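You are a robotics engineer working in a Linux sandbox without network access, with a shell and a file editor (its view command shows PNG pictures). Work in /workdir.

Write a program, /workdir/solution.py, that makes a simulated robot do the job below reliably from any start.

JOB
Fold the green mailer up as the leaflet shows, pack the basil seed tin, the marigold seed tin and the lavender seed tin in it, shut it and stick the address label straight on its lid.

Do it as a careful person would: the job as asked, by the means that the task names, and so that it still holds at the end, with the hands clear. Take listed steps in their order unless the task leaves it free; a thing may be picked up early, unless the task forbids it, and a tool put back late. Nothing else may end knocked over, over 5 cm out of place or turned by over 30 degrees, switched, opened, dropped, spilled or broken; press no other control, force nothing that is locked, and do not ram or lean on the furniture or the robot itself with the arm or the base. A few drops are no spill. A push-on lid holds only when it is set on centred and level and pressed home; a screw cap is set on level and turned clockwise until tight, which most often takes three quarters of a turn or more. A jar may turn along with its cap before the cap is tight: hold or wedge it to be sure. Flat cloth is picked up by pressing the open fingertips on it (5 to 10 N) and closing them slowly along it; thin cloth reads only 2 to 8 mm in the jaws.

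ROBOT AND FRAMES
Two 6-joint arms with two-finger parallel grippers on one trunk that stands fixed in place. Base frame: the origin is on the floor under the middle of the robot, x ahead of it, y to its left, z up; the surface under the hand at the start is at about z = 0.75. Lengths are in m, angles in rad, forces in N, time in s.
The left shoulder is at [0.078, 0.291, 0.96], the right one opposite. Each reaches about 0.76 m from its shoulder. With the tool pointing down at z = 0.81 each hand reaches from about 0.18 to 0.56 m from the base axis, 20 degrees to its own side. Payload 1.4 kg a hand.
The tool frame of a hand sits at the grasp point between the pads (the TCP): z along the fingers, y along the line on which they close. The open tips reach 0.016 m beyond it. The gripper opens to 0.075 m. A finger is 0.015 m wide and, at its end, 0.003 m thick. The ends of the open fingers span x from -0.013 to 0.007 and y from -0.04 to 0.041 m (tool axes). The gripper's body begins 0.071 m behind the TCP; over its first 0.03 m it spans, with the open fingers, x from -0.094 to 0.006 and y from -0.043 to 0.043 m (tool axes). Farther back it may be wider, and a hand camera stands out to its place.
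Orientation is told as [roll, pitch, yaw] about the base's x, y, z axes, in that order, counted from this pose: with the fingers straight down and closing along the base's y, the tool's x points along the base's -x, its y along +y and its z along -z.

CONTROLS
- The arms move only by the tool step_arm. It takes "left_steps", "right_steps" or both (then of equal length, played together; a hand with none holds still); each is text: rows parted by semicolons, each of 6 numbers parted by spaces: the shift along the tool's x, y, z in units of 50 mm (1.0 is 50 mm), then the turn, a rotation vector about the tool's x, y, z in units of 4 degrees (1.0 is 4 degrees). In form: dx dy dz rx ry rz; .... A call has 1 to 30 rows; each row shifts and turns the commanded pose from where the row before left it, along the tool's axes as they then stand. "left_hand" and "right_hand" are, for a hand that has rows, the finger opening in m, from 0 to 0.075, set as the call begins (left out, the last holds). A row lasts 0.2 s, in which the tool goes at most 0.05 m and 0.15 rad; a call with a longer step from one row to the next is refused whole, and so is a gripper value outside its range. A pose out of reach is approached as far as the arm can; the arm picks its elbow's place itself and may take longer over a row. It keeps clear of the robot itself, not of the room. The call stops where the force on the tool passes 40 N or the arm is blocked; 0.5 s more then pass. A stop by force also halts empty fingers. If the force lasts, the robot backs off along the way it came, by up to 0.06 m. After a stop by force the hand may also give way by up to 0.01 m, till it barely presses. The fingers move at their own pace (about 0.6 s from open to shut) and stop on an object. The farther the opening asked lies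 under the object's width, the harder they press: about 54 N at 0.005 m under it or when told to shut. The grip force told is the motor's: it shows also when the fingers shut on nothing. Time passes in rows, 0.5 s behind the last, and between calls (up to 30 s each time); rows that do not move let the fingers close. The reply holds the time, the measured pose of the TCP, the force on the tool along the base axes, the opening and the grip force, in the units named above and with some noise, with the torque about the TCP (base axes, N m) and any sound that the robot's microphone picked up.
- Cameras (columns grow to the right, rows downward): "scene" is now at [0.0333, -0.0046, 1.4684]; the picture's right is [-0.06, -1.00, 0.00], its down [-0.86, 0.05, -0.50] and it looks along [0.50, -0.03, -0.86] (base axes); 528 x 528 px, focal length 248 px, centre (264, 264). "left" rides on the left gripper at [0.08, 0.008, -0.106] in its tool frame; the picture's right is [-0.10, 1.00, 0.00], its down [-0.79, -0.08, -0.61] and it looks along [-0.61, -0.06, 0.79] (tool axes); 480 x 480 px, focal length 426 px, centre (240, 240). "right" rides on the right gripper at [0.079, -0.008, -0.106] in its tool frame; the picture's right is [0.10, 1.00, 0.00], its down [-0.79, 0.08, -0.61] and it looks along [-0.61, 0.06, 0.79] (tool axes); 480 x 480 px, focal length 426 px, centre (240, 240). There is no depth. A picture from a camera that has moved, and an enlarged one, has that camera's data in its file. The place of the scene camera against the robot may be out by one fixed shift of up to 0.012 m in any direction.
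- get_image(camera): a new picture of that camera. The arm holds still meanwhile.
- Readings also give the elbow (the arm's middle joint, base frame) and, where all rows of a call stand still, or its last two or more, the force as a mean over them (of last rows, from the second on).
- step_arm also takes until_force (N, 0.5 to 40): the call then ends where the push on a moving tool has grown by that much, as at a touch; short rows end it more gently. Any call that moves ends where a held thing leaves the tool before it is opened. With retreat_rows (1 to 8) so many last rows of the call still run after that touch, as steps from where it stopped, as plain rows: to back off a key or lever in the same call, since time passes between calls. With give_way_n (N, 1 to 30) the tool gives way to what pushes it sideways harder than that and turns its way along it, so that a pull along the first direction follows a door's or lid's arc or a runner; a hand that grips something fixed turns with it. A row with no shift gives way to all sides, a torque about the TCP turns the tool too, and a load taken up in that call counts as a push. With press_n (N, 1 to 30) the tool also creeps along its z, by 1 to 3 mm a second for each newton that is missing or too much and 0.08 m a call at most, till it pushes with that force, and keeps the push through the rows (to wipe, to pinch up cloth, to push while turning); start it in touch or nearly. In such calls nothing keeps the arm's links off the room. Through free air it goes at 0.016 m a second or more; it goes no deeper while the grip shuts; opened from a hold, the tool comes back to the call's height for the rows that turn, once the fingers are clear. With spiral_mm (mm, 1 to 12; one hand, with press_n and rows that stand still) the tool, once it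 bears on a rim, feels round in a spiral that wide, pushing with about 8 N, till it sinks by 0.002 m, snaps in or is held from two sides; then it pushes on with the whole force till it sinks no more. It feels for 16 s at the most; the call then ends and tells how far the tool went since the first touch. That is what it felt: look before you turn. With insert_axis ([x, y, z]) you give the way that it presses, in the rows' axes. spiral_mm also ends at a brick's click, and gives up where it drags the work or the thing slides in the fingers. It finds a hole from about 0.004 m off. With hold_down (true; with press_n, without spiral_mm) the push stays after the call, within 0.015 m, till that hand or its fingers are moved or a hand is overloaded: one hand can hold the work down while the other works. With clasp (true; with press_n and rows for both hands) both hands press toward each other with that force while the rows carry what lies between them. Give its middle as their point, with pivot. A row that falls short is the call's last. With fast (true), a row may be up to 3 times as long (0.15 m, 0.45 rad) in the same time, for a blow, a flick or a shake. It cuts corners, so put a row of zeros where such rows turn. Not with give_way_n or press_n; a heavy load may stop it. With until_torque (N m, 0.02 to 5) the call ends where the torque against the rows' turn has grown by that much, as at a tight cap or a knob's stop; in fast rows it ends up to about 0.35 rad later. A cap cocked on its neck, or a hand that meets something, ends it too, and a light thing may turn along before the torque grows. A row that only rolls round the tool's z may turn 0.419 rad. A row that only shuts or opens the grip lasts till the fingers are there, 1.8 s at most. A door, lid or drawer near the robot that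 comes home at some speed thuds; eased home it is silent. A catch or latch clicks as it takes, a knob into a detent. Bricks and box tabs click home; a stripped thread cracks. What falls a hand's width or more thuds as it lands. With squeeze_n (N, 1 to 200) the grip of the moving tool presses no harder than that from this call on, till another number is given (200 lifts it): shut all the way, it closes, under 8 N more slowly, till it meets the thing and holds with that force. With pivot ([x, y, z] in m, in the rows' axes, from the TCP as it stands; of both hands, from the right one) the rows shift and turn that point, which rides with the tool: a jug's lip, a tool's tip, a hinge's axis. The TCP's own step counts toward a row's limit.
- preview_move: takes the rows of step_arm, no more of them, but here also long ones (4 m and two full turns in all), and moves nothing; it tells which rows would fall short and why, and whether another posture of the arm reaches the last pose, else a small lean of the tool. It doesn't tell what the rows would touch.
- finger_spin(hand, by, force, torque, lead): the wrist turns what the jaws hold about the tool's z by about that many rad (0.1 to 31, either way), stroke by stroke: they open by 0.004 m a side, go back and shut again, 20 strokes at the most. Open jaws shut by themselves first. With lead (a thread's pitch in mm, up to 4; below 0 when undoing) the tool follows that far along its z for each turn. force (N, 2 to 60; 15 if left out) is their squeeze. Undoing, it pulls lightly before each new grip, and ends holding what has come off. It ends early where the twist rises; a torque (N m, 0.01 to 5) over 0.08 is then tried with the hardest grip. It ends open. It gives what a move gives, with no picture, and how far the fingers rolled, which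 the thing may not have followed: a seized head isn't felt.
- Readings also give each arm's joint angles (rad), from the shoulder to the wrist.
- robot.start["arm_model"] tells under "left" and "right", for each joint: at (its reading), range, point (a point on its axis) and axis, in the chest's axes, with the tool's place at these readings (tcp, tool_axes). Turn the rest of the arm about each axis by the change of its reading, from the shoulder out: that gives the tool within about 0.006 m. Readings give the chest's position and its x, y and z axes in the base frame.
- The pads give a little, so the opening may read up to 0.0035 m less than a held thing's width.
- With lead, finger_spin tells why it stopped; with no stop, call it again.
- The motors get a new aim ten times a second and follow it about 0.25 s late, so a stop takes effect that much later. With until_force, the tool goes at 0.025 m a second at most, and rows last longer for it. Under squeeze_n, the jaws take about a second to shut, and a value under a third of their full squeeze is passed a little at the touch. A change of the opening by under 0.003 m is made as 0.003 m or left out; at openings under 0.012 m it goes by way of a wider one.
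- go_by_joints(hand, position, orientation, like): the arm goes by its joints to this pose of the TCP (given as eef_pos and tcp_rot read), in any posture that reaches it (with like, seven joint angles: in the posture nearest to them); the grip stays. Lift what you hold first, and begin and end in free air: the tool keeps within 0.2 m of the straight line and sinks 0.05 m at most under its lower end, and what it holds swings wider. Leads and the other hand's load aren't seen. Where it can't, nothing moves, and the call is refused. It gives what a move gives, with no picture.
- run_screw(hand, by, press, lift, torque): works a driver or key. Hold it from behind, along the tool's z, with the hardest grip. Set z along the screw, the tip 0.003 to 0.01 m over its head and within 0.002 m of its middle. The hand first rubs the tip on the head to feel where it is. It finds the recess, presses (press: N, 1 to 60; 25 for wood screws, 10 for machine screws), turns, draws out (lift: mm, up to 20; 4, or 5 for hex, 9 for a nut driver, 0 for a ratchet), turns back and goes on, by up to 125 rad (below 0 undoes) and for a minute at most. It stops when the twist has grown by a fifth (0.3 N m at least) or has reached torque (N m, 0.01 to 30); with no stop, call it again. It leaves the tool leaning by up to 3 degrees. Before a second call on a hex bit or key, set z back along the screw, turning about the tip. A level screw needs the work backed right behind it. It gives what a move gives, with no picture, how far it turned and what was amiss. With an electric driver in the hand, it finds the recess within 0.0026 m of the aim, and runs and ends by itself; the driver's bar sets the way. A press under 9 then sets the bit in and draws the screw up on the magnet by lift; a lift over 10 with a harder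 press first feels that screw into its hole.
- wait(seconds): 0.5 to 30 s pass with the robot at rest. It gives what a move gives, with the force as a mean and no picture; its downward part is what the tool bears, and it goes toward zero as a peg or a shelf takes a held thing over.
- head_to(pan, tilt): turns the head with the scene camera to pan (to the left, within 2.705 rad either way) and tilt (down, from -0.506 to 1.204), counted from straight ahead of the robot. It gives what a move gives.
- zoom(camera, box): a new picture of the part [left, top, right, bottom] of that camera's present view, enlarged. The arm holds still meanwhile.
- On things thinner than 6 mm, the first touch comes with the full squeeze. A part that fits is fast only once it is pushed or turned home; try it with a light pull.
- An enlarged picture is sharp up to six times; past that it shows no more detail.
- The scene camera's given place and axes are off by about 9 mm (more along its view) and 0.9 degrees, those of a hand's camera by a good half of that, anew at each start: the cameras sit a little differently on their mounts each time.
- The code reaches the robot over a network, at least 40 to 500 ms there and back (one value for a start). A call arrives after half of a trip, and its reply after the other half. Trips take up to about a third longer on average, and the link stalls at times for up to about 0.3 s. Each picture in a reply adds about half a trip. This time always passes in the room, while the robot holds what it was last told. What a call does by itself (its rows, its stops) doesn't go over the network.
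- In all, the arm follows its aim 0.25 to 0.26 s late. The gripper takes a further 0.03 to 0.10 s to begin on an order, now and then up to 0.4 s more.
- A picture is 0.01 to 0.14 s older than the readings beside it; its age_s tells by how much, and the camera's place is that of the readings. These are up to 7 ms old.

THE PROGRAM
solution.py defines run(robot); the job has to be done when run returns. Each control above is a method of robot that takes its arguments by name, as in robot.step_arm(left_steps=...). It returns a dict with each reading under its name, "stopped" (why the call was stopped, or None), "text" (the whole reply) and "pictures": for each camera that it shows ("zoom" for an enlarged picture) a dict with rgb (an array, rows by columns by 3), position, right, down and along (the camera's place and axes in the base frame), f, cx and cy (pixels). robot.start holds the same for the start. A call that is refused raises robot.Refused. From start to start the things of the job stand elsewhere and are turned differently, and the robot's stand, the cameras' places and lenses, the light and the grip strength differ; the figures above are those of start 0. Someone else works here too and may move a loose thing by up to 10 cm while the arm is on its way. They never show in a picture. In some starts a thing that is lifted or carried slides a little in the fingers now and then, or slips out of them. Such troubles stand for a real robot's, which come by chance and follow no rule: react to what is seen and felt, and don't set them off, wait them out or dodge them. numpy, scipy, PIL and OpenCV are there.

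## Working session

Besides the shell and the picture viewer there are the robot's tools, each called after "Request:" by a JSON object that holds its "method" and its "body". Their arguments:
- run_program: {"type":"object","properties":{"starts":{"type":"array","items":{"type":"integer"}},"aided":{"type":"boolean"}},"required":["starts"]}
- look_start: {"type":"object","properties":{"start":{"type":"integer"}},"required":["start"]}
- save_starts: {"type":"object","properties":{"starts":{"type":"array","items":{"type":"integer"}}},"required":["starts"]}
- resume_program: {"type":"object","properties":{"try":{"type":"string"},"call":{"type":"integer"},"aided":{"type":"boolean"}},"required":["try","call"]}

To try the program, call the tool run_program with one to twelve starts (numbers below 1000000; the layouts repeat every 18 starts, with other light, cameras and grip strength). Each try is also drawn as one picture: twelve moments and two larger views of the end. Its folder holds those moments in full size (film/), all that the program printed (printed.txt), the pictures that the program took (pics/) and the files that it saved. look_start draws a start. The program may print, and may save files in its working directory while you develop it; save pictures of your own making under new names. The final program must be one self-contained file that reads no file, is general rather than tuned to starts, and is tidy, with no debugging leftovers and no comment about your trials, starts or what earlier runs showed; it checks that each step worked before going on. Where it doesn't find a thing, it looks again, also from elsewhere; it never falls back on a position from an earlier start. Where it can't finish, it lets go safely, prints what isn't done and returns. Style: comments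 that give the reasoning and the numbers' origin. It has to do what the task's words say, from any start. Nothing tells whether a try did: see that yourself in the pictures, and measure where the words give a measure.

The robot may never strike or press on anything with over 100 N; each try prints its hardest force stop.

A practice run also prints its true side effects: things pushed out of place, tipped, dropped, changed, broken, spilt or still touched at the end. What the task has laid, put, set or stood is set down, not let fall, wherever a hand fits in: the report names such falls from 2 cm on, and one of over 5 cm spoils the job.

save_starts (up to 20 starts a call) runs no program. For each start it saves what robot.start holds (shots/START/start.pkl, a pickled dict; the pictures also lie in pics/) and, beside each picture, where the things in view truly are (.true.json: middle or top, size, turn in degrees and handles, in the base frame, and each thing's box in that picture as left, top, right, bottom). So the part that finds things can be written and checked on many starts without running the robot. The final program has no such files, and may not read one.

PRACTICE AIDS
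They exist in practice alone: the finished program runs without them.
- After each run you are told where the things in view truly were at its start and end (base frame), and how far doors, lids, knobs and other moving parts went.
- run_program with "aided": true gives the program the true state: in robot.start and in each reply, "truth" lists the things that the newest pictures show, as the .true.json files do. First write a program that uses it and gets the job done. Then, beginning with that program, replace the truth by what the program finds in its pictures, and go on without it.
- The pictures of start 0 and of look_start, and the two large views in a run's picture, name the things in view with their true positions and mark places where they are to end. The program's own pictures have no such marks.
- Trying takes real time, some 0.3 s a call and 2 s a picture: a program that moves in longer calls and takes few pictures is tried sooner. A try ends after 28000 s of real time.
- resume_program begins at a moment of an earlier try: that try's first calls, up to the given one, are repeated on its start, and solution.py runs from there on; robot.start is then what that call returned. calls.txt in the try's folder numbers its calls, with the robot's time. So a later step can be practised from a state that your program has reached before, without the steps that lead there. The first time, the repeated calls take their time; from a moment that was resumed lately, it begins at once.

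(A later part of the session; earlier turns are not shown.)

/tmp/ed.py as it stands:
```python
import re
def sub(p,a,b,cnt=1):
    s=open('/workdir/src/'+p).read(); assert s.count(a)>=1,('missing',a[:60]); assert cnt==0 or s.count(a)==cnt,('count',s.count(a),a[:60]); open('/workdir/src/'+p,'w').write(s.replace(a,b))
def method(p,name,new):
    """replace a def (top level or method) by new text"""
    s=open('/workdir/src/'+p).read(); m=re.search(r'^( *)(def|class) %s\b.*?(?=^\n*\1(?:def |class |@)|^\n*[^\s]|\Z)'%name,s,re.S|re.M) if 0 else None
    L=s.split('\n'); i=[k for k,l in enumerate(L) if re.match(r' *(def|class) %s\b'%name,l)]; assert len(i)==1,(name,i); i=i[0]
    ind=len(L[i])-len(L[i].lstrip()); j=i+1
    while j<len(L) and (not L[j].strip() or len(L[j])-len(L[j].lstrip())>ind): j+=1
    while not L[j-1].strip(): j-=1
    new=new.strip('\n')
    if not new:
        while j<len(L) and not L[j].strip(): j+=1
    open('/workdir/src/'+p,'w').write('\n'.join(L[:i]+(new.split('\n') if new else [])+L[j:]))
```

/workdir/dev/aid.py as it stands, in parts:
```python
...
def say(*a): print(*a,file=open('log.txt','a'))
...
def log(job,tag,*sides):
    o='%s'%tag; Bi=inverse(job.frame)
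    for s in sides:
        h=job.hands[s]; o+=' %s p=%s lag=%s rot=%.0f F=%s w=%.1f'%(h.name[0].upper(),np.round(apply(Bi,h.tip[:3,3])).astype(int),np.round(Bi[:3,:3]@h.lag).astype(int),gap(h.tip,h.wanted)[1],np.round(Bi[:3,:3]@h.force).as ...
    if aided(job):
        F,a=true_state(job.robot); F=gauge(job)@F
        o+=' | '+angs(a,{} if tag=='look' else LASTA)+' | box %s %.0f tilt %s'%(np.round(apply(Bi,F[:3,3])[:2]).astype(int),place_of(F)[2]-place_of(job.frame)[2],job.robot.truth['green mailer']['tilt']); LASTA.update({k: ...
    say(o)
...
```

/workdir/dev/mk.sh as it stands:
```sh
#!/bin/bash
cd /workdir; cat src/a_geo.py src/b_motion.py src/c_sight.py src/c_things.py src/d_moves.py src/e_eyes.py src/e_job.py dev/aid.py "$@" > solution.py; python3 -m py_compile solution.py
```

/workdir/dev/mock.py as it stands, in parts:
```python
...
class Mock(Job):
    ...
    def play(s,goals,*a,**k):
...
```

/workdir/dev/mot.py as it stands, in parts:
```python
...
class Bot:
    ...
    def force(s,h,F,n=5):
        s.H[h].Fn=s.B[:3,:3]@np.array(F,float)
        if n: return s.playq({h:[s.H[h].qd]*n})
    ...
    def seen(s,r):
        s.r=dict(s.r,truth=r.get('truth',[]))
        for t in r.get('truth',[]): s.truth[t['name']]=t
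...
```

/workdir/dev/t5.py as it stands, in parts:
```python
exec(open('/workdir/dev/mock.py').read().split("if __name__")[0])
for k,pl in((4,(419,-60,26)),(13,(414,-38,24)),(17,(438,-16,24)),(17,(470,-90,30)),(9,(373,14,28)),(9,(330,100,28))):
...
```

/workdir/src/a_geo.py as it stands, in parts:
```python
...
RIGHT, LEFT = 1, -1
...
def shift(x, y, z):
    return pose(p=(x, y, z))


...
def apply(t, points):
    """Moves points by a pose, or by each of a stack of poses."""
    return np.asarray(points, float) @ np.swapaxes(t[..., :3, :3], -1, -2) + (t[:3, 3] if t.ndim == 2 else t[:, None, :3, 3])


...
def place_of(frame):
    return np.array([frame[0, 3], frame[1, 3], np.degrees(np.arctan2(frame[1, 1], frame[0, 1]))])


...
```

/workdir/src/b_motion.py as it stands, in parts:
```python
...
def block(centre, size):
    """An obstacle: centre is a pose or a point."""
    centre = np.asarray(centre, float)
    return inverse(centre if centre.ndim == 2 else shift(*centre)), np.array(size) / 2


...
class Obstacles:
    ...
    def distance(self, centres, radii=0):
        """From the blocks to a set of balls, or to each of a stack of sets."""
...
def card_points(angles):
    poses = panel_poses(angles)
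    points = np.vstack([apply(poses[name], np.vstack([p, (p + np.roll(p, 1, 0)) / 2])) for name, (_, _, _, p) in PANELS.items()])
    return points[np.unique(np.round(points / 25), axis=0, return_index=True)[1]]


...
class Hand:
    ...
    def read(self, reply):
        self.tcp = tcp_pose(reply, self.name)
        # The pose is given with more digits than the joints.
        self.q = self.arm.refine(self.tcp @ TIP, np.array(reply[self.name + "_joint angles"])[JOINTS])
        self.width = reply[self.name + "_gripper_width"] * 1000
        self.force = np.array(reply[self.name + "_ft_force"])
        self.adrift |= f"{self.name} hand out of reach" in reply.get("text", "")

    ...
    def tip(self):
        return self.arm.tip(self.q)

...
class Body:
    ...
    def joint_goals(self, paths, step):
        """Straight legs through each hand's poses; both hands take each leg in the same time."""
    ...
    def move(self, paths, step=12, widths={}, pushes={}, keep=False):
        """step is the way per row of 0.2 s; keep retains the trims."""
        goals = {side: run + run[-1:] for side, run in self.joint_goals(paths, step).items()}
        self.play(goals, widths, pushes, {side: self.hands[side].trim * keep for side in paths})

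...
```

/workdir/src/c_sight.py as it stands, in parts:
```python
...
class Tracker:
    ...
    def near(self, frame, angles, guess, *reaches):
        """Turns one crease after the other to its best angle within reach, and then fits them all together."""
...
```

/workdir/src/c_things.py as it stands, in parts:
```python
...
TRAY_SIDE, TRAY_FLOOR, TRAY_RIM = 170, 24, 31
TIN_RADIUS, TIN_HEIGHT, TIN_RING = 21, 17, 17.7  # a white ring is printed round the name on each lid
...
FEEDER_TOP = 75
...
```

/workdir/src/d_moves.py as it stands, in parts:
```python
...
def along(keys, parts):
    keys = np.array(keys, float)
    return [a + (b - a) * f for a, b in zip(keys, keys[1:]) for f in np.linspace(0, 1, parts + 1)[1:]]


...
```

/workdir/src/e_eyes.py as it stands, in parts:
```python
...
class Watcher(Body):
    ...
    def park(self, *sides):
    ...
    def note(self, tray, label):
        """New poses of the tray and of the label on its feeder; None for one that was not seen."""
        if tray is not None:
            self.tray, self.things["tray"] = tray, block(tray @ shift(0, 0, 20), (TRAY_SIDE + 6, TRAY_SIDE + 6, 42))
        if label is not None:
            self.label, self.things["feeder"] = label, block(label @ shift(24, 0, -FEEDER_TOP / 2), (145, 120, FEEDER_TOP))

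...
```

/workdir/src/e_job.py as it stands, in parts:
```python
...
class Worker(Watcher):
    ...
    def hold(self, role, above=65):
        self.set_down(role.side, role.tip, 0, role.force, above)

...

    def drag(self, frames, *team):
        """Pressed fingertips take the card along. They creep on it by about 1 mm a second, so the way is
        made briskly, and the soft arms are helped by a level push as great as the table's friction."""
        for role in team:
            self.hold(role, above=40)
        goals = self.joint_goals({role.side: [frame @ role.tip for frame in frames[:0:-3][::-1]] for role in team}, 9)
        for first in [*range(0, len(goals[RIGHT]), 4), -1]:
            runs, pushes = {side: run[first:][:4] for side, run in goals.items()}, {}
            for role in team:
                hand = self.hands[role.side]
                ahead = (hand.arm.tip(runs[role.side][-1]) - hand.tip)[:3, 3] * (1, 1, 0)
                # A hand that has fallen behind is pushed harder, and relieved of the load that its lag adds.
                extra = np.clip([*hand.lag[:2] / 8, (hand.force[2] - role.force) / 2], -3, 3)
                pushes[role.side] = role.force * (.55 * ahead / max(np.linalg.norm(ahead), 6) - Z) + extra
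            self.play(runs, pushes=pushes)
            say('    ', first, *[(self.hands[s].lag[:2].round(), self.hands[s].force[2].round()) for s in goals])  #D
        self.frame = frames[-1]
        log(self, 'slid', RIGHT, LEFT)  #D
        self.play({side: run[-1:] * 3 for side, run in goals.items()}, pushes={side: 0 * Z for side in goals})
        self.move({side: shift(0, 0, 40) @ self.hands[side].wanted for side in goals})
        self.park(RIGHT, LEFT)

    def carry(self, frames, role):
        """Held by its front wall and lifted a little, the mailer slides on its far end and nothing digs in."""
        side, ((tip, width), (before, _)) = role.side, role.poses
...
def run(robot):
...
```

```bash
cd /workdir; cat src/c_things.py; sed -n 1,121p src/b_motion.py
```

```text
# ---------------------------------------------------------------- seeing the other things
# Sizes and heights were measured on enlarged pictures.

TRAY_SIDE, TRAY_FLOOR, TRAY_RIM = 170, 24, 31
TIN_RADIUS, TIN_HEIGHT, TIN_RING = 21, 17, 17.7  # a white ring is printed round the name on each lid
# Each lid's hue and how far it strays: the lamps' glare is warm, so it shifts the cool colours the most.
TIN_HUES = {"basil": (125, 40), "marigold": (34, 8), "lavender": (278, 40), "tomato": (4, 8)}
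FEEDER_TOP = 75
REACH_X = 720  # nothing that the job needs can lie farther ahead


def rectangles(mask, xs, ys):
    """Middle, short and long side, direction of the long side and filled share of each patch of a top view."""
    step = xs[1] - xs[0]
    for contour in cv2.findContours(mask.astype(np.uint8), cv2.RETR_EXTERNAL, cv2.CHAIN_APPROX_NONE)[0]:
        if len(contour) * step > 100:
            corners = cv2.boxPoints(cv2.minAreaRect(contour))[:, ::-1] * step + (xs[0], ys[0])
            short, long = sorted(np.diff(corners[:3], axis=0), key=np.linalg.norm)
            sides = np.linalg.norm([short, long], axis=1)
            yield corners.mean(0), sides, unit([*long, 0]) * np.sign(long[0] or 1), cv2.contourArea(contour) * step ** 2 / sides.prod()


def axes_round(point, half, step):
    return [np.arange(middle - half, middle + half, step) for middle in point[:2]]


def first_step(xs, steps, least):
    """Where the first great step lies; each of the steps spans 10 of the xs. The last x if there is none."""
    first = np.argmax(steps > least)
    return xs[5 + first + np.argmax(steps[first:first + 12])] if steps.max() > least else xs[-1]


def find_table_edge(picture, frame):
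    """The first line across the whole table on the way from the mailer to the robot."""
    xs = np.arange(frame[0, 3] - 20, HIDDEN_X - 1, -1.0)
    light = np.log(picture.top_view(xs, np.arange(-450, 350, 4.0), TABLE_Z) + 10)
    return first_step(xs, np.abs(np.median(light[10:] - light[:-10], axis=1)).max(-1), .12)


def find_leaflet(picture, frame):
    """The x at which the wide, pale leaflet stands; only clutter lies beyond."""
    xs = np.arange(frame[0, 3] + 100, 900, 1.0)
    light = np.log(np.percentile(picture.top_view(xs, np.arange(-600, 400, 4.0), TABLE_Z).min(-1), 75, axis=1) + 10)
    return first_step(xs, light[10:] - light[:-10], .25)


def find_tray(picture):
    """The pose of the one square of its size that is coloured like wood, or None."""
    xs, ys = np.arange(150, 800, 2.0), np.arange(-650, 650, 2.0)
    red, green, blue = np.moveaxis(picture.top_view(xs, ys, TABLE_Z + TRAY_RIM), -1, 0)
    wood = tidy((red - blue > .33 * red + 8) & (green < red), 3, 1)
    options = [(np.abs(sides - TRAY_SIDE).max(), *middle, *ahead) for middle, sides, ahead, _ in rectangles(wood, xs, ys)]
    if not options or min(options)[0] > 35:
        return None
    _, x, y, *ahead = min(options)
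    return pose(np.c_[ahead, cross(Z, ahead), Z], (x, y, TABLE_Z))


def find_lids(picture, near, half, floor, least=.3):
    """Foot and hue of the tins that stand within half of a point, on something floor above the table.
    A lid's ring matches by 0.4 to 0.9 unless the lid glares, other things by less than 0.2."""
    step, top = .5, TABLE_Z + floor + TIN_HEIGHT
    xs, ys = axes_round(near, half + TIN_RADIUS, step)
    view = picture.top_view(xs, ys, top)
    pale = np.log(view.min(-1) + 20)
    lines = np.clip(cv2.GaussianBlur(pale, (0, 0), .5 / step) - cv2.GaussianBlur(pale, (0, 0), 1.6 / step), -.04, .04) / .04
    radius = np.hypot(*np.mgrid[-50:51, -50:51]) * step
    ring, beside = np.abs(radius - TIN_RING) < .6, np.abs(np.abs(radius - TIN_RING) - 1.8) < .6
    match = cv2.filter2D(lines, -1, ring / ring.sum() / 2 - beside / beside.sum() / 2)
    for _ in range(4):
        row, column = np.unravel_index(match.argmax(), match.shape)
        if match[row, column] < least:
            return
        away = np.hypot(xs[:, None] - xs[row], ys - ys[column])
        lid = view[away < TIN_RADIUS - 2]
        lid = lid[np.argsort(lid.sum(1))]
        # The darkest part has the least glare; dividing by the white print takes out the colour cast.
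        colour = lid[:len(lid) // 4].mean(0) / (lid[-len(lid) // 10:].mean(0) + 1)
        yield np.array([xs[row], ys[column], TABLE_Z + floor]), cv2.cvtColor(colour[None, None], cv2.COLOR_RGB2HSV)[0, 0, 0]
        match[away < 1.7 * TIN_RADIUS] = 0


def find_tins(*where):
    """{name: foot}; of two lids with a like hue, the truer one gets the name."""
    named = [(*min((abs((usual - hue + 180) % 360 - 180) / spread, name) for name, (usual, spread) in TIN_HUES.items()), foot)
             for foot, hue in find_lids(*where)]
    return {name: foot for _, name, foot in sorted(named, key=lambda lid: -lid[0])}


def find_label(picture, near, half, z):
    """The pose of the label if it lies level at about this height, with x along it and away from the robot, or None."""
    step = max(.5, half / 300)
    xs, ys = axes_round(near, half, step)
    pale = picture.top_view(xs, ys, z).min(-1)
    options = []
    for share in (.5, .7):
        white = pale > share * np.percentile(pale, 99.7) + (1 - share) * np.median(pale)
        for middle, sides, ahead, filled in rectangles(tidy(white, 3 / step, 2 / step), xs, ys):
            ratios = sides / (2 * LABEL_HALF[:2])
            if np.abs(ratios - 1).max() < .15 and filled > .8 and middle[0] < REACH_X:
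                options.append((share + np.ptp(ratios) - filled, *middle, *ahead))
    if not options:
        return None
    _, x, y, *ahead = min(options)
    return pose(np.c_[ahead, cross(Z, ahead), Z], (x, y, z))


# ---------------------------------------------------------------- calibration

class Calibration:
    """Fits the errors of the arms' readings and of the three cameras' places to views of the flat blank."""
    SCENE = np.array([10, 10, 14, 16, 16, 16])  # spread of the scene camera's place (mm, mrad), after the task's figures

    def __init__(self, arms, scene):
        self.arms, self.given, self.scene = arms, scene, scene
        self.views, self.places, self.errors = [], np.zeros((0, 3)), np.zeros(54)

    def new_place(self, frame, *fit):
        """The scene camera has found the blank at a new place."""
        self.places = np.vstack([self.places, place_of(frame)])
        self.add(0, None, *fit)

    def forget(self, first, last):
        del self.views[first:last]
        self.solve()

    @property
    def frame(self):
        return box_frame(*self.places[-1])

    def add(self, side, q, camera, covariance):
        """side is 0 for the scene camera. An arm strays from its model by about 1 mm and 3 mrad."""
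        stray = np.diag([1, 1, 1, 9, 9, 9]) * (1 if side else .05)
        self.views.append((side, q, camera, np.linalg.cholesky(np.linalg.inv(covariance + stray)).T, len(self.places) - 1))
        self.solve()

    def use(self, x):
        self.errors, self.places = x[:54], x[54:].reshape(-1, 3)
        self.scene = self.given @ nudge(x[:6] * self.SCENE)
        for arm, errors in zip(self.arms.values(), x[6:54].reshape(2, -1)):
            arm.set_errors(errors)

    def solve(self):
        def misfit(x):
            self.use(x)
            rows = [self.errors, (x - start)[54:] / 100]
            for side, q, camera, weight, number in self.views:
                place = self.arms[side].camera(q) if side else self.scene
                row = weight @ nudge_of(inverse(box_frame(*self.places[number])) @ place @ inverse(camera))
                rows.append(row / (1 + row @ row / 40) ** .25)  # a view that fits badly counts less
            return np.concatenate(rows)

        start = np.r_[self.errors, self.places.ravel()]
        self.use(least_squares(misfit, start, max_nfev=4).x)


def survey_views(arm, frame, obstacles, count):
    """Joint angles for views of the blank's outline, as unlike as can be; the first sees the most of it."""
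    random, options = np.random.default_rng(1), []
    outline = apply(frame, EDGE_POINT[EDGE_CUT])
    for _ in range(4000):
        back = lean(*random.uniform(-48, 48, 2))
        tip = hand_pose(apply(frame, random.uniform((-170, -110, 60), (170, 200, 230))), back, random.normal(size=3))
        q, room = arm.closed_form(tip)
        seen = apply(inverse(tip @ inverse(TIP) @ arm.lens), outline)
        across, down = seen[:, :2].T / seen[:, 2].clip(1)
        # The fingers fill the lower part of the picture.
        points = ((np.abs(across) < .5) & (down > -.5) & (down < -.05 + .5 * np.abs(across))).sum()
        if room > .25 and points > 60 and obstacles.clearance(arm, q, 75) > 40:
            options.append((points, *q))
    if len(options) < count:
        raise Trouble(f"the {arm.name} hand has no view of the mailer")
    options = np.array(sorted(options, reverse=True))[:, 1:]
    chosen = [0]
    while len(chosen) < count:
        chosen.append(cdist(options * (2, 2, 2, 1.5, 1.5, .6), options[chosen] * (2, 2, 2, 1.5, 1.5, .6)).min(1).argmax())
    tour, rest = chosen[:1], chosen[1:]
    while rest:
        tour.append(rest.pop(np.abs(options[rest] - options[tour[-1]]).max(1).argmin()))
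    return options[tour]


# ---------------------------------------------------------------- keeping clear

def block(centre, size):
    """An obstacle: centre is a pose or a point."""
    centre = np.asarray(centre, float)
    return inverse(centre if centre.ndim == 2 else shift(*centre)), np.array(size) / 2


ROBOT = [block((-30, 0, 700), (90, 90, 1400)), block((50, 0, 825), (240, 850, 80))]  # its pole and its shoulders' plate


def mailer_blocks(frame, angles, above=-np.inf):
    """The panels that reach higher than above."""
    poses = panel_poses(angles)
    return [block(frame @ poses[name] @ shift(*(p.min(0) + p.max(0)) / 2), np.ptp(p, axis=0) + 2 * Z)
            for name, (_, _, _, p) in PANELS.items() if apply(poses[name], p)[:, 2].max() > above]


# Balls (x, y, z, radius) that fill a finger and the hand, from the fingertips; after the given sizes and
# the hand cameras' pictures. A finger is a wedge: straight on the camera's side, sloping on the other.
FINGER = np.array([(0, 1, -4, 5), (-3, 2, -15, 8), (-11, 3, -28, 13), (-6, 6, -45, 12), (-32, 6, -48, 12),
                   (-8, 11, -66, 15), (-42, 11, -67, 15), (-78, 12, -74, 16)], float)
PALM = np.array([(x, y, -92, 22) for x in (-14, -45, -76) for y in (-26, 0, 26)] +
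                [(-44, 0, -128, 31), (-44, 0, -155, 31), (20, 0, -136, 14), (50, 0, -136, 14), (86, 0, -135, 27)], float)


def hand_balls(width):
    finger = FINGER + (0, width / 2, 0, 0)
    return np.vstack([finger, finger * (1, -1, 1, 1), PALM])


def placed(balls, at):
    return np.c_[apply(at, balls[:, :3]), balls[:, 3]]


def arm_balls(arm, q, width):
    """Balls that fill the hand, the wrist and forearm, and the upper arm with the shoulder."""
    tcp, p, axes = arm.chain(arm.true_joints(q))
    tcp, p = arm.stand @ tcp, apply(arm.stand, p)
    wrist = p[4] + axes[4] * ((p[5] - p[4]) @ axes[4])
    fore = [wrist + np.outer([-20, 18, 55], axes[4]), p[3] + np.outer([-20, 20], axes[3]), np.linspace(p[2], p[3], 7)]
    upper = [np.linspace(p[1], p[2], 5)[:-1], p[0] - np.outer([0, 45], Z)]
    return placed(hand_balls(width), tcp @ TIP), np.c_[np.vstack(fore), [44, 46, 50, 44, 44] + [38] * 7], np.c_[np.vstack(upper), np.full(6, 50)]


def apart(a, b):
    return (cdist(a[:, :3], b[:, :3]) - a[:, 3:] - b[:, 3]).min()


class Obstacles:
    def __init__(self, blocks, balls=np.array([[0, 0, 0, 0.0]])):
        self.blocks, self.balls = blocks, balls

    def distance(self, centres, radii=0):
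        """From the blocks to a set of balls, or to each of a stack of sets."""
        least = np.inf
        for frame, half in self.blocks:
            beyond = np.abs(apply(frame, centres)) - half
            outside = np.sqrt((np.maximum(beyond, 0) ** 2).sum(-1))
            least = np.minimum(least, (outside + np.minimum(beyond.max(-1), 0) - radii).min(-1))
        return least

    def clearance(self, arm, q, width):
        hand, fore, upper = arm_balls(arm, q, width)
        moving = np.vstack([hand, fore])
        return min(self.distance(moving[:, :3], moving[:, 3]), apart(self.balls, moving),
                   apart(upper, np.vstack([hand, self.balls])), apart(hand[-3:], fore[3:]) + 12)


def find_route(arm, start, goal, width, obstacles):
    """Joint-space corners from start to goal that keep clear; grows a tree from either end."""
    def clearance(q):
        return obstacles.clearance(arm, q, width)

    ends = [(q, clearance(q)) for q in (start, goal)]

    def free(a, b):
        for q in np.linspace(a, b, 2 + int(np.abs(b - a) @ LEVER / 14))[1:]:
            # 22 mm on the way, less only next to an end that is itself closer to something
            need = min([22] + [c - 2 + .05 * np.abs(q - end) @ LEVER for end, c in ends])
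            if clearance(q) < need or not arm.regular(q):
                return False
        return True

    if free(start, goal):
        return [goal]
    random, trees = np.random.default_rng(0), ([[start]], [[goal]])
    for attempt in range(400):
        via = start + (goal - start) * random.choice([0, .5, 1]) + random.normal(size=6) * min(.15 + attempt / 150, .6)
        via = np.clip(via, arm.range[:, 0] + .1, arm.range[:, 1] - .1)
        if not arm.regular(via) or clearance(via) < max(22, 40 - attempt / 8):
            continue
        ways = [min(tree, key=lambda way: np.abs(way[-1] - via) @ LEVER) for tree in trees]
        joined = [free(way[-1], via) for way in ways]
        if all(joined):
            corners, route = ways[0] + [via] + ways[1][::-1], [start]
            while len(corners) > 1:
                far = next(i for i in range(len(corners) - 1, 0, -1) if i == 1 or free(corners[0], corners[i]))
                corners = corners[far:]
                route.append(corners[0])
            return route[1:]
        for tree, way, ok in zip(trees, ways, joined):
            if ok:
                tree.append(way + [via])
    raise Trouble(f"no clear way for the {arm.name} hand")


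# ---------------------------------------------------------------- choosing a place on the table

def card_points(angles):
    poses = panel_poses(angles)
    points = np.vstack([apply(poses[name], np.vstack([p, (p + np.roll(p, 1, 0)) / 2])) for name, (_, _, _, p) in PANELS.items()])
    return points[np.unique(np.round(points / 25), axis=0, return_index=True)[1]]


def grid(*axes):
    return np.stack(np.meshgrid(*axes), -1).reshape(-1, len(axes))
```

```bash
cd /workdir; grep -n 'forces' dev/aid.py | cut -c1-400; awk '$1>=128 && $1<=140 || $1>=154 && $1<=160 || $1>=176 && $1<=186' runs/089_start207/forces.txt | cut -c1-220; grep -n 'STIFFNESS =\|SLACK =\|SLACK_BY_LOAD =\|PLAY =' src/*.py; cat dev/mock.py
```

```text
25:            if 'left_ft_force' in r: print(s.n,k[:4],''.join(a[0] for a in('left','right') if a+'_steps' in kw),*['%s %s F%s w%.0f'%(a[0].upper(),np.int32(np.array(r[a+'_eef_pos'])*1000),np.int32(r[a+'_ft_force']),r[a+'_gripper_width']*1000) for a in('left','right')],r.get('stopped') or '',file=open('forces.txt','a'))
128 step l L [421  34 781] F[-1  0  0] w0 R [ 329 -206  768] F[ 0  0 11] w0 
129 step l L [418  30 782] F[0 0 0] w0 R [ 329 -206  768] F[ 0  0 10] w0 
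130 step l L [418  29 776] F[0 0 0] w0 R [ 329 -206  768] F[ 0  0 12] w0 
131 step l L [414  32 769] F[0 0 9] w0 R [ 329 -206  768] F[ 1  0 11] w0 
132 step lr L [406  64 770] F[ 1 -4  8] w0 R [ 386 -193  772] F[-2  0  2] w0 
133 step lr L [402  52 772] F[2 3 7] w0 R [ 386 -188  767] F[ 4 -1 12] w0 
134 step lr L [380  78 770] F[ 2 -4 10] w0 R [ 426 -180  771] F[-3  0  3] w0 
135 step lr L [378  73 772] F[0 2 5] w0 R [ 430 -172  768] F[-1 -4 12] w0 
136 step lr L [378  75 769] F[ 0 -1 10] w0 R [ 433 -176  770] F[-2  0  5] w0 
137 step lr L [382  70 776] F[ 0  0 -1] w0 R [ 432 -175  772] F[0 0 0] w0 
138 step lr L [379  75 812] F[ 0  0 -1] w0 R [ 433 -175  811] F[0 0 0] w0 
139 step r L [378  76 812] F[ 0  0 -1] w0 R [ 220 -466  990] F[1 0 0] w0 
140 step l L [223 464 990] F[1 1 1] w0 R [ 220 -466  989] F[1 0 0] w0 
154 step l L [400  73 782] F[1 0 0] w0 R [ 399 -179  768] F[ 1  0 11] w0 
155 step l L [398  74 774] F[-1  1  1] w0 R [ 399 -179  768] F[ 1  0 10] w0 
156 step l L [395  76 769] F[0 0 9] w0 R [ 399 -179  768] F[ 0  0 11] w0 
157 step lr L [364  77 770] F[ 5 -1  8] w0 R [ 457 -166  771] F[-3  0  5] w0 
158 step lr L [416  65 780] F[-1  0  0] w0 R [ 381 -183  763] F[ 4  0 23] w0 
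159 step lr L [379  73 776] F[ 0  0 -1] w0 R [ 427 -173  772] F[ 0  0 -1] w0 
160 step lr L [377  77 812] F[ 0  0 -1] w0 R [ 432 -172  810] F[ 0  0 -1] w0 
176 step l L [259  43 781] F[1 0 0] w0 R [ 389 -180  768] F[ 1  0 12] w0 
177 step l L [264  42 782] F[0 0 0] w0 R [ 389 -180  768] F[ 0  0 11] w0 
178 step l L [263  41 775] F[0 0 0] w0 R [ 389 -180  768] F[ 0  0 11] w0 
179 step l L [259  46 771] F[0 0 8] w0 R [ 389 -180  768] F[ 0  0 11] w0 
180 step lr L [311  30 773] F[-2  1  5] w0 R [ 446 -190  771] F[-1  0  4] w0 
181 step lr L [313  31 770] F[-6 -2 11] w0 R [ 445 -192  767] F[ 0  1 12] w0 
182 step lr L [387  32 772] F[-2  1  4] w0 R [ 497 -201  771] F[-3 -1  4] w0 
183 step lr L [356  62 767] F[ 4 -4 18] w0 R [ 422 -182  766] F[ 4 -1 18] w0 
184 step lr L [421  66 777] F[0 0 0] w0 R [ 497 -168  784] F[1 0 0] w0 
185 step lr L [358  79 766] F[ 6 -2 14] w0 R [ 401 -184  763] F[ 7  0 17] w0 
186 step lr L [377  73 775] F[0 0 0] w0 R [ 443 -179  775] F[0 0 0] w0 
src/a_geo.py:193:SLACK, SLACK_BY_LOAD = np.array([[6, 3.8, 3, 10, 10.7, 12.5], [2, 2, 2, 6.5, 14, 14]]) / 1000
src/a_geo.py:194:STIFFNESS = np.array([70, 70, 70, 10, 10.5, 10]) * 1000.0
src/a_geo.py:200:PLAY = np.array([1.5, 1.2, .3, 0, 1.3, 1.5]) / 1000  # rad by which a joint trails its motor
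# smoke test of the whole job with ideal arms: python3 dev/mock.py <layouts>
exec(open('/workdir/dev/off.py').read())
import traceback
for f in 'aided log snap tinlog lablog keep shot'.split(): globals()[f]=lambda *a,**k:None
def begin(j,what):
    j.report(); j.doing=what
MAX_TRIES=1
find_tins=lambda p,foot,*a:dict.fromkeys(TIN_PLACES,foot)
find_label=lambda *a:None
find_lids=lambda *a:[]
REST={'back':dict(),}
class Mock(Job):
    def __init__(s,k):
        s.k=k; st=start_of('075_start%d'%(27,35,36,40)[k%4])
        class R: start=st; Refused=KeyError
        Job.__init__(s,R); H=s.hands; world(s,k); s.hands=H
        for sd,h in H.items(): h.arm=s.arms[sd]; h.q=PARKED.copy(); h.tcp=h.arm.chain(h.q)[0]; h.start_anew()
        s.table=block((s.edge+500,0,TABLE_Z-50),(1000,3000,100)); s.doing=None; s.worst=[]; s.rows=0; s.out=''; s.t0=time.time(); s.total=0
        s.tray=shift(*LAY[k]['tray'],750)
    def report(s):
        if s.doing:
            w=min(s.worst) if s.worst else (99,''); s.total+=s.rows*.2
            t=''.join(w[:2] for w in s.doing.split() if w not in('fold','the','in','up','over','on'))
            s.out+=' %s%s'%(t,'[%.0f %s]'%w if w[0]<8 else '')
        s.worst=[]; s.rows=0
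    def call(s,control,**a):
        for sd,h in s.hands.items():
            h.q=h.goal.copy(); h.tcp=h.arm.chain(h.q)[0]
            w=a.get(NAME[sd]+'_hand')
            if w is not None:
                sq=a.get('squeeze_n',200)
                h.width=h.width-5 if sq==12 else 41 if sq==25 else max(w*1000,1.5)
        s.clicks+=1; s.rows+=a.get('seconds',.5)*5
        return dict(stopped=None,text='')
    def play(s,goals,*a,**k):
        n=max(map(len,goals.values())); s.rows+=n
        for i in sorted({*range(0,n,3),n-1}):
            B={sd:arm_balls(h.arm,goals[sd][min(i,len(goals[sd])-1)] if sd in goals else h.goal,min(h.width,k.get('widths',a[0] if a else {}).get(sd,99))) for sd,h in s.hands.items()}
            for sd in goals:
                m=np.vstack(B[sd][:2]); c=NAME[sd][0]
                for nm,b in [('robot',ROBOT)]+[(nm,[b]) for nm,b in s.things.items()]:
                    if not(nm=='tray' and 'pack' in s.doing or nm=='feeder' and 'label' in s.doing): s.worst.append((Obstacles(b).distance(m[:,:3],m[:,3]),c+'-'+nm))
                s.worst+=[(apart(m,np.vstack(B[-sd]))+7,'arms'),(apart(B[sd][0],B[sd][2]),c+'-self')]
        for sd,run in goals.items():
            d=np.abs(np.diff([s.hands[sd].goal]+run,axis=0)).max()
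            if d>.3: s.worst.append((-d*100,'jump'))
        Job.play(s,goals,*a,**k)
    def look(s):
        a=s.angles; s.on_lid=1
        for sd in(1,-1): a['wing',sd]+=4*(a['wing',sd]==88)
        if s.packed and a['lid']>35:
            if not getattr(s,'missed',0): s.missed=1; a.update(lid=54,tuck=58); s.tries['shut the lid']=0
            sd=sorted(s.arms,key=lambda side:-abs(unit(s.arms[side].foot-s.frame[:2,3])@s.frame[:2,0]))[0]
            s.out+=' <%s %s %s>'%(NAME[sd][0],s.view_from_hand(sd,apply(s.frame,(0,0,80)),80),place_of(s.frame).round().astype(int)) if s.tries['shut the lid']<1 or s.rubbed else ''
        if a['front']>60 and not a['front ear',1]: a['front ear',1]=a['front ear',-1]=-10
        if a['back']>60 and not a['back ear',1]: a['back ear',1]=a['back ear',-1]=-15
    def hand_picture(s,side): return 1,None
    def seek(s,*a): return None
    def zoom(s,*a): return None
    def confirm(s,*a): pass
    def glance(s): pass
    def overview(s): pass
    def find_tin(s,name): return s.tray[:3,3]+dict(basil=(40,40,24),marigold=(-40,40,24),lavender=(40,-40,24))[name]
    def drag(s,fr,*t): s.out+=' D%s'%place_of(fr[-1]).round().astype(int); Job.drag(s,fr,*t)
    def carry(s,fr,*t): s.out+=' C%s'%place_of(fr[-1]).round().astype(int); Job.carry(s,fr,*t)
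    def withdraw(s): traceback.print_exc(limit=-4,file=sys.stdout); raise Trouble('stop')
if __name__=='__main__':
  for k in map(int,sys.argv[1:]):
    j=Mock(k)
    try: j.work()
    except Trouble as e: j.out+=' GAVE UP %s'%e
    j.report(); print(k,'%.0fs cpu %.0fs'%(j.total,time.time()-j.t0),re.sub(r'\[ ','[',re.sub(' +',' ',j.out)),flush=True)
```

```bash
cd /workdir; cut -c1-260 dev/aid.py; cat dev/z1.py; ls dev
```

```text
# ================= dev only: truth, snapshots, save/resume
import pickle,os,time
np.set_printoptions(suppress=True,linewidth=200)
CAL3={1:([7.4,.1,11.9,14.3,28.7,-34.7],[0,.5,-4.8,16.5,-2.4,0]),-1:([-20.1,34.1,-45.8,78.8,-6.5,-24.6],[0,-1,1.6,16.2,7.1,0])}
TN={'front wall':'front','back wall':'back','lid':'lid','tuck flap':'tuck'}
for _s in(1,-1):
    for _a,_b in(('front ear','front ear'),('back ear','back ear'),('outer wall','outer'),('wall top','top'),('inner wall','inner'),('lid wing','wing')): TN[NAME[_s]+' '+_a]=(_b,_s)
def say(*a): print(*a,file=open('log.txt','a'))
def short(k): return k if isinstance(k,str) else 'RL'[k[1]<0]+''.join(w[0] for w in k[0].split())
class Count:
    def __init__(s,rb,n): s.rb=rb; s.Refused=rb.Refused; s.n=n; s.start=rb.start; s.truth={}; s.last=rb.start; s.note(rb.start)
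    def note(s,r):
        s.last=r if 't' in r else s.last
        new={t['name']:t for t in r.get('truth',[])}; s.truth.update(new)
        if 'green mailer' not in new and new.get('green mailer lid',{}).get('now',0)>80:
            l=new['green mailer lid']; s.truth['green mailer']=dict(name='green mailer',centre=[*l['centre'][:2],.751],yaw=np.degrees(np.arctan2(l['axis'][0],-l['axis'][1]))-90,tilt=0)
        for l in r.get('text','').split('\n'):
            if s.n and l.strip() and not l.startswith(('t:','left_','right_','chest','head pan','zoom','truth','left joints','right joints','stops so far','taken')) and 'of its own' not in l and 'joints allow' not in l: say('   SAYS',s.n,l[:260])
    def __getattr__(s,k):
        f=getattr(s.rb,k)
        def g(**kw):
            s.n+=1; r=f(**kw); s.note(r)
            if 'left_ft_force' in r: print(s.n,k[:4],''.join(a[0] for a in('left','right') if a+'_steps' in kw),*['%s %s F%s w%.0f'%(a[0].upper(),np.int32(np.array(r[a+'_eef_pos'])*1000),np.int32(r[a+'_ft_force']),r[a+'_gripper_width']*1000) for a in('left','r
            return r
        return g
def dump(o):
    if isinstance(o,Count): return None
    if isinstance(o,Counter): return o
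    if isinstance(o,dict): return {k:dump(v) for k,v in o.items()}
    if isinstance(o,list): return [dump(v) for v in o]
    if type(o).__name__ in globals() and hasattr(o,'__dict__'): return ('OBJ',type(o).__name__,dump(o.__dict__))
    return o
def undump(o,rb):
    if isinstance(o,Counter): return o
    if isinstance(o,dict): return {k:(rb if k=='robot' else undump(v,rb)) for k,v in o.items()}
    if isinstance(o,list): return [undump(v,rb) for v in o]
    if isinstance(o,tuple) and len(o)==3 and isinstance(o[0],str) and o[0]=='OBJ':
        c=globals()[o[1]]; x=c.__new__(c); x.__dict__.update(undump(o[2],rb)); return x
    return o
def save(job,name):
    job.last=None
    pickle.dump((dump(job),job.robot.n,job.robot.truth),open(name+'.pkl','wb')); say('SAVED',name,'call',job.robot.n,'t=%.0f'%job.robot.last.get('t',0))
def load(robot,path):
    d,n,tr=pickle.load(open('/workdir/runs/'+path+'.pkl','rb')); rb=Count(robot,n); rb.truth={**tr,**rb.truth}; j=undump(d,rb); j.clicks=0; j.__dict__.setdefault('wing_bends',{})
    j.arms={sd:h.arm for sd,h in j.hands.items()}; j.calibration.arms=j.arms; rb.start=pickle.load(open('/workdir/runs/'+path.split('/')[0]+'/start.pkl','rb')); pickle.dump(rb.start,open('start.pkl','wb'))
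    return j
def true_state(rb):
    m=rb.truth['green mailer']
    return box_frame(m['centre'][0]*1000,m['centre'][1]*1000,m['yaw']+90),{**dict.fromkeys(PANELS,0),**{TN[n[13:]]:t['now'] for n,t in rb.truth.items() if 'now' in t and n[13:] in TN}}
def gauge(job): return getattr(job,'G',np.eye(4))
def truly(job,name): return apply(gauge(job),np.array(job.robot.truth[name]['centre'])*1000)
def aided(job): return 'green mailer' in job.robot.truth
SHOTS=[]; LASTA={}; DATA=[]
def shot(pic,tag):
    im=cv2.resize(pic['rgb'][...,::-1].copy(),(400,400),interpolation=cv2.INTER_AREA); cv2.putText(im,str(tag),(3,14),0,.5,(0,255,255),1); SHOTS.append(im)
    p=(len(SHOTS)-1)//12*12; S=SHOTS[p:p+12]; S=S+[S[0]*0]*(-len(S)%4); say('   [m%d #%d]'%(p//12,len(SHOTS)-p))
    cv2.imwrite('m%d.jpg'%(p//12),np.vstack([np.hstack(S[i:i+4]) for i in range(0,len(S),4)]))
def angs(a,ref={}): return ' '.join('%s=%.0f'%(short(k),v) for k,v in a.items() if abs(v-ref.get(k,0))>1.5)
def log(job,tag,*sides):
    o='%s'%tag; Bi=inverse(job.frame)
    for s in sides:
        h=job.hands[s]; o+=' %s p=%s lag=%s rot=%.0f F=%s w=%.1f'%(h.name[0].upper(),np.round(apply(Bi,h.tip[:3,3])).astype(int),np.round(Bi[:3,:3]@h.lag).astype(int),gap(h.tip,h.wanted)[1],np.round(Bi[:3,:3]@h.force).astype(int),h.width)
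    if aided(job):
        F,a=true_state(job.robot); F=gauge(job)@F
        o+=' | '+angs(a,{} if tag=='look' else LASTA)+' | box %s %.0f tilt %s'%(np.round(apply(Bi,F[:3,3])[:2]).astype(int),place_of(F)[2]-place_of(job.frame)[2],job.robot.truth['green mailer']['tilt']); LASTA.update({k:v for k,v in a.items() if abs(v-LASTA.ge
    say(o)
def snap(job,tag,*sides,at=(0,20,40),half=170):
    job.zoom(apply(job.frame,at),half); shot(job.last,tag); log(job,tag,*sides)
def handsnap(job,side,tag): job.hand_picture(side); shot(job.last,tag)
def keep(job,kind,**more):
    d=dict(job.last); d['rgb']=cv2.imencode('.png',d['rgb'])[1]; d.pop('truth',0)
    e=dict(kind=kind,data=d,scene=job.calibration.scene,frame=job.frame,angles=dict(job.angles),doing=getattr(job,'doing',''),G=gauge(job),truth=dict(job.robot.truth),**more)
    pickle.dump(e,open('data.pkl','ab'))
def callog(job,side,picture,q,fit):
    keep(job,'cal',side=side,q=q,fit=fit,hq=job.hands[side].q,lead=job.hands[side].lead)
    say('cal',side,None if not fit else nudge_of(inverse(job.frame)@picture.place@inverse(fit[0])).round(1))
def glancelog(job,area):
    keep(job,'glance',area=area); log(job,'glance %.0f'%area)
def tinlog(job,tag,name):
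    if tag in('over','above'): P,q=job.hand_picture(LEFT); keep(job,'tinhand',tag=tag,name=name,tip=job.hands[LEFT].tip,cam=P.place); shot(job.last,tag)
    log(job,tag,LEFT)
    if aided(job) and name+' seed tin' in job.robot.truth:
        t=truly(job,name+' seed tin'); say('     tin in box',apply(inverse(job.frame),t).round(),'in hand',apply(inverse(job.hands[LEFT].tip),t).round(),job.robot.truth[name+' seed tin']['tilt'])
def lablog(job,tag):
    job.hand_picture(RIGHT); keep(job,'labelhand',tag=tag,tip=job.hands[RIGHT].tip,cam=job.arms[RIGHT].camera(job.hands[RIGHT].q)); shot(job.last,tag)
    if tag[:3] not in('lif','bef'): snap(job,tag,RIGHT,at=(0,0,60),half=110); keep(job,'labelscene',tag=tag,tip=job.hands[RIGHT].tip)
    if aided(job):
        t=job.robot.truth['address label']; F=gauge(job)@true_state(job.robot)[0]
        say('     label',apply(inverse(F),truly(job,'address label')).round(),'yaw',round(t['yaw']+90-place_of(true_state(job.robot)[0])[2]),'tilt',t['tilt'],t['foot_top_z'])
def begin(job,what):
    job.doing=what; say('=====',what); job.nb=getattr(job,'nb',0)+1; save(job,'s%d'%job.nb)
def quick(robot,cls):
    """Start with the calibration of an earlier try of the same start."""
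    import glob
    pickle.dump(robot.start,open('start.pkl','wb'))
    src=[p for p in sorted(glob.glob('/workdir/runs/*/cal.pkl')) if np.allclose(pickle.load(open(p[:-7]+'start.pkl','rb'))['left_eef_pos'],robot.start['left_eef_pos'],atol=2e-4) and np.allclose(pickle.load(open(p[:-7]+'start.pkl','rb'))['pictures']['scene']['f
    old=undump(pickle.load(open(src,'rb'))[0],None); j=cls(Count(robot,0)); j.park(RIGHT,LEFT); j.call('head_to',pan=-.08,tilt=1.05)
    j.calibration=old.calibration; j.calibration.arms=j.arms; j.calibration.given=camera_pose(j.robot.get_image(camera='scene')['pictures']['scene']); j.calibration.use(np.r_[j.calibration.errors,j.calibration.places.ravel()])
    j.frame,j.G=old.frame,old.G; j.see_room(); say('from',src); return j
FALLBACK=False; Exp=Job
def looklog(s,P,frame,guesses,blind):
    f,b=s.frame,s.angles; s.frame,s.angles=frame,guesses[0]; keep(s,'look',guesses=guesses,blind=np.packbits(blind),est=(f,dict(b))); s.frame,s.angles=f,b
    shot(s.last,'look'); say('seen',place_of(f).round(),angs(b)); log(s,'look')
    if not aided(s): return
    F,a=true_state(s.robot); F=gauge(s)@F; d=np.r_[apply(inverse(F),f[:3,3])[:2],place_of(f)[2]-place_of(F)[2]]
    err={k:b[k]-a[k] for k in open_hinges(a) if k[0]!='inner'}; err.update({('roll',sd):b['top',sd]+b['inner',sd]-a['top',sd]-a['inner',sd] for sd in(1,-1)})
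    if 180-a['back']-a['lid']<30: err={k:v for k,v in err.items() if k=='lid'}
    w={k:v for k,v in err.items() if abs(v)>(2.5 if k[0]=='wing' and a[k]>50 else 4 if k in('front','back') else 7 if k=='lid' else 12)}
    if w or np.abs(d).max()>3: say('OFF',d.round(),' '.join('%s %.0f(%+.0f)'%(short(k),a.get(k,0),v) for k,v in w.items()))
    if FALLBACK and (np.abs(d).max()>7 or any(abs(v)>20 for k,v in err.items() if k in('front','back','lid'))): say('WRONG: truth used'); s.frame,s.angles=F,a
def dev_work(j):
    try: j.work()
    except Trouble as e:
        print('GAVE UP',e); say('GAVE UP',e)
        with suppress(Trouble): j.give_up()
def dev_survey(robot):
    pickle.dump(robot.start,open('start.pkl','wb'))
    j=Job(Count(robot,0)); t=time.time(); j.survey()
    if aided(j):
        F,_=true_state(j.robot); j.G=j.frame@inverse(F)
        say('gauge',(place_of(j.frame)-place_of(F)).round(1),'edge',j.edge,'tray',(j.tray[:3,3]-truly(j,'seed tin tray')).round(),'label',(j.label[:3,3]-truly(j,'address label')).round(),'%.0fs'%(time.time()-t))
    save(j,'cal'); return j
def run(robot):
    dev_work(dev_survey(robot))
aid.py
aid_old.py
c1.py
c2.py
c3.py
c4.py
c5.py
c6.py
chk.py
cmp.py
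e1.py
e2.py
e3.py
e4.py
e5.py
e6.py
e7.py
e8.py
e9.py
ed.py
errfit.py
f1.py
f2.py
flat.py
geo.py
kin.py
lab.py
lib.py
mk.sh
mock.py
mont.py
mot.py
off.py
opt.py
p1.py
p2.py
parked.py
plan.py
rect.py
rep.sh
res.sh
seg.sh
shape.py
t1.py
t2.py
t3.py
t4.py
t5.py
t6.py
t7.py
trk.py
v1.py
v2.py
x0.py
x0_old.py
x1.py
x2.py
x3.py
x4.py
x5.py
x6.py
x7.py
x8.py
y1.py
y2.py
z1.py
z2.py
z3.py
```

```bash
cd /workdir; cp -r src src_ctx11; cat > /tmp/e.py <<'E'
exec(open('/workdir/dev/ed.py').read())
sub('e_eyes.py','''        """New poses of the tray and of the label on its feeder; None for one that was not seen."""
''','''        """New poses of the tray and of the label on its feeder; None for one that was not seen. Their blocks
        reach as far below the table as above it, so that flat card in their place counts as deep inside."""
''',1)
sub('e_eyes.py','block(tray @ shift(0, 0, 20), (TRAY_SIDE + 6, TRAY_SIDE + 6, 42))','block(tray, (TRAY_SIDE + 6, TRAY_SIDE + 6, 2 * (TRAY_FLOOR + TIN_HEIGHT)))',1)
sub('e_eyes.py','block(label @ shift(24, 0, -FEEDER_TOP / 2), (145, 120, FEEDER_TOP))','block(label @ shift(24, 0, -FEEDER_TOP), (145, 120, 2 * FEEDER_TOP))',1)
method('e_job.py','drag','''    def drag(self, frames, *team):
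        """Pressed fingertips take the card along. They creep on it by about 1 mm a second, so the way is made briskly.
        The soft arms are helped by a level push against the table's friction; each N that it lacks leaves a hand up to 10 behind."""
        for role in team:
            self.hold(role, above=40)
        goals = self.joint_goals({role.side: [frame @ role.tip for frame in frames[:0:-3][::-1]] for role in team}, 9)
        at_rest, ahead, extra = {side: self.hands[side].lag for side in goals}, {}, dict.fromkeys(goals, 0)
        for first in [*range(0, len(goals[RIGHT]), 4), -1, -1]:
            runs, pushes = {side: run[first:][:4] for side, run in goals.items()}, {}
            for role in team:
                side, hand = role.side, self.hands[role.side]
                if first >= 0:
                    way = (hand.arm.tip(runs[side][-1]) - hand.wanted)[:3, 3]
                    ahead[side] = way / max(np.linalg.norm(way), 6)
                extra[side] = np.clip(extra[side] + (hand.lag - at_rest[side]) * (1, 1, 0) / 12, -3, 3)
                pushes[side] = role.force * (.35 * ahead[side] - Z) + extra[side]
            self.play(runs, pushes=pushes)
            say('    ', first, *[((self.hands[s].lag - at_rest[s])[:2].round(), self.hands[s].force[2].round()) for s in goals])  #D
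        self.frame = frames[-1]
        log(self, 'slid', RIGHT, LEFT)  #D
        self.play({side: run[-1:] * 3 for side, run in goals.items()}, pushes={side: 0 * Z for side in goals})
        self.move({side: shift(0, 0, 40) @ self.hands[side].wanted for side in goals})
        self.park(RIGHT, LEFT)
''')
s=open('/workdir/dev/mock.py').read()
s=s.replace("s.out+=' D%s'%place_of(fr[-1]).round().astype(int);","s.out+=' D%s'%place_of(fr[-1]).round().astype(int)+s.near(fr);").replace("s.out+=' C%s'%place_of(fr[-1]).round().astype(int);","s.out+=' C%s'%place_of(fr[-1]).round().astype(int)+s.near(fr);")
s=s.replace("    def withdraw(s)","""    def near(s,fr):
        d=min((Obstacles([b]).distance(apply(fr[1:],card_points(s.angles))).min(),n) for n,b in s.things.items())
        return '!%.0f%s'%d if d[0]<2 else ''
    def withdraw(s)""")
open('/workdir/dev/mock.py','w').write(s)
E
python3 /tmp/e.py; cd /tmp; export OMP_NUM_THREADS=1; mkdir -p m1 m2; (cd m1; rm -f log.txt; timeout 560 python3 /workdir/dev/mock.py 9 11 14 17 > out.txt 2>&1 &) ; cd m2; rm -f log.txt; timeout 560 python3 /workdir/dev/mock.py 4 13 15 16 > out.txt 2>&1; sleep 10; cat /tmp/m1/out.txt /tmp/m2/out.txt
```

```text
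9 1552s cpu 83s  D[335 -108 46] frwa frwa C[346 3 -77] bawa C[364 46 -98] bawa bawa C[410 -60 -2]!2tray rifrea[7 r-tray] rifrea[8 r-feeder] C[382 -76 -6] ribaea ribaea C[316 -204 -20] lefrea lefrea C[349 -156 8] lebaea lebaea C[349 -98 8] crriinwa crriinwa rorisiwa C[358 -102 -22] crleinwa crleinwa rolesiwa C[322 -114 -10] lewi lewi riwi tu C[340 -114 -10] pabati pabati pamati palati C[373 14 28] shli <l 1 [373 14 28]> shli lilifoantr[5 l-robot] shli stla <l 1 [373 14 28]> prlaflli
11 1548s cpu 88s  D[367 30 -2] frwa frwa C[372 116 -88] bawa bawa C[336 63 -5] rifrea C[334 110 28] rifrea rifrea C[307 104 24] ribaea ribaea C[446 -32 0] lefrea lefrea C[437 -34 16] lebaea lebaea C[437 4 16] crriinwa crriinwa rorisiwa C[437 4 -4] crleinwa crleinwa rolesiwa C[400 4 0] lewi lewi riwi C[349 -12 -2] tu tu pabati pamati palati C[400 -6 28] shli <l 1 [400 -6 28]> shli lilifoantr shli stla <l 1 [400 -6 28]> prlaflli
14 1518s cpu 65s  D[358 -134 40] frwa frwa C[428 -34 -92] bawa bawa C[442 -102 -6] rifrea rifrea C[442 -108 -10] ribaea ribaea C[344 -230 -10] lefrea lefrea C[330 -230 -8] lebaea lebaea C[395 -146 -8] crriinwa crriinwa rorisiwa C[391 -134 -20] crleinwa crleinwa rolesiwa C[358 -146 -14] lewi lewi C[353 -104 -10] riwi riwi tu pabati pamati palati C[419 -12 22] shli <l 1 [419 -12 22]> shli lilifoantr shli stla <l 1 [419 -12 22]> prlaflli
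4 1517s cpu 75s  D[362 -246 32] frwa frwa C[428 -82 -94] bawa bawa C[456 -160 -10] rifrea rifrea ribaea C[344 -278 -10] lefrea lefrea C[330 -262 -6] lebaea lebaea C[404 -194 -6] crriinwa crriinwa rorisiwa C[348 -172 -28] crleinwa crleinwa rolesiwa C[335 -160 -18] lewi lewi C[353 -120 -8] riwi riwi tu pabati pamati palati C[419 -60 26] shli <l 1 [419 -60 26]> shli lilifoantr shli stla <l 1 [419 -60 26]> prlaflli
13 1535s cpu 68s  D[367 -156 36] frwa frwa C[428 -88 -86] bawa bawa C[451 -140 -4] rifrea rifrea C[447 -140 -14] ribaea ribaea C[442 -252 -2] lefrea lefrea C[405 -252 6] lebaea lebaea C[404 -188 6] crriinwa crriinwa rorisiwa C[353 -162 -24] crleinwa crleinwa rolesiwa C[353 -162 -14] lewi lewi C[344 -88 -12] riwi riwi tu pabati pamati palati C[414 -38 24] shli <l 1 [414 -38 24]> shli lilifoantr shli stla <l 1 [414 -38 24]> prlaflli
15 1515s cpu 63s  D[376 -134 44] frwa frwa C[423 -44 -84] bawa bawa C[447 -98 -4] rifrea rifrea C[433 -108 -6] ribaea ribaea C[433 -200 14] lefrea lefrea lebaea C[432 -140 14] crriinwa crriinwa rorisiwa C[377 -134 -24] crleinwa crleinwa rolesiwa C[363 -134 -10] lewi lewi C[362 -104 -4] riwi riwi tu pabati pamati palati C[428 -12 28] shli <l 1 [428 -12 28]> shli lilifoantr shli stla <l 1 [428 -12 28]> prlaflli
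16 1489s cpu 48s  frwa C[475 -50 -78] bawa bawa C[502 -86 -6] rifrea rifrea C[494 -92 -12] ribaea ribaea C[475 -204 -6] lefrea lefrea C[470 -204 12] lebaea lebaea C[470 -146 12] crriinwa crriinwa rorisiwa C[419 -118 -18] crleinwa crleinwa rolesiwa C[396 -120 -10] lewi lewi C[381 -98 -6] riwi riwi tu pabati pamati palati C[442 4 24] shli <l 1 [442 4 24]> shli lilifoantr shli stla <l 1 [442 4 24]> prlaflli
```

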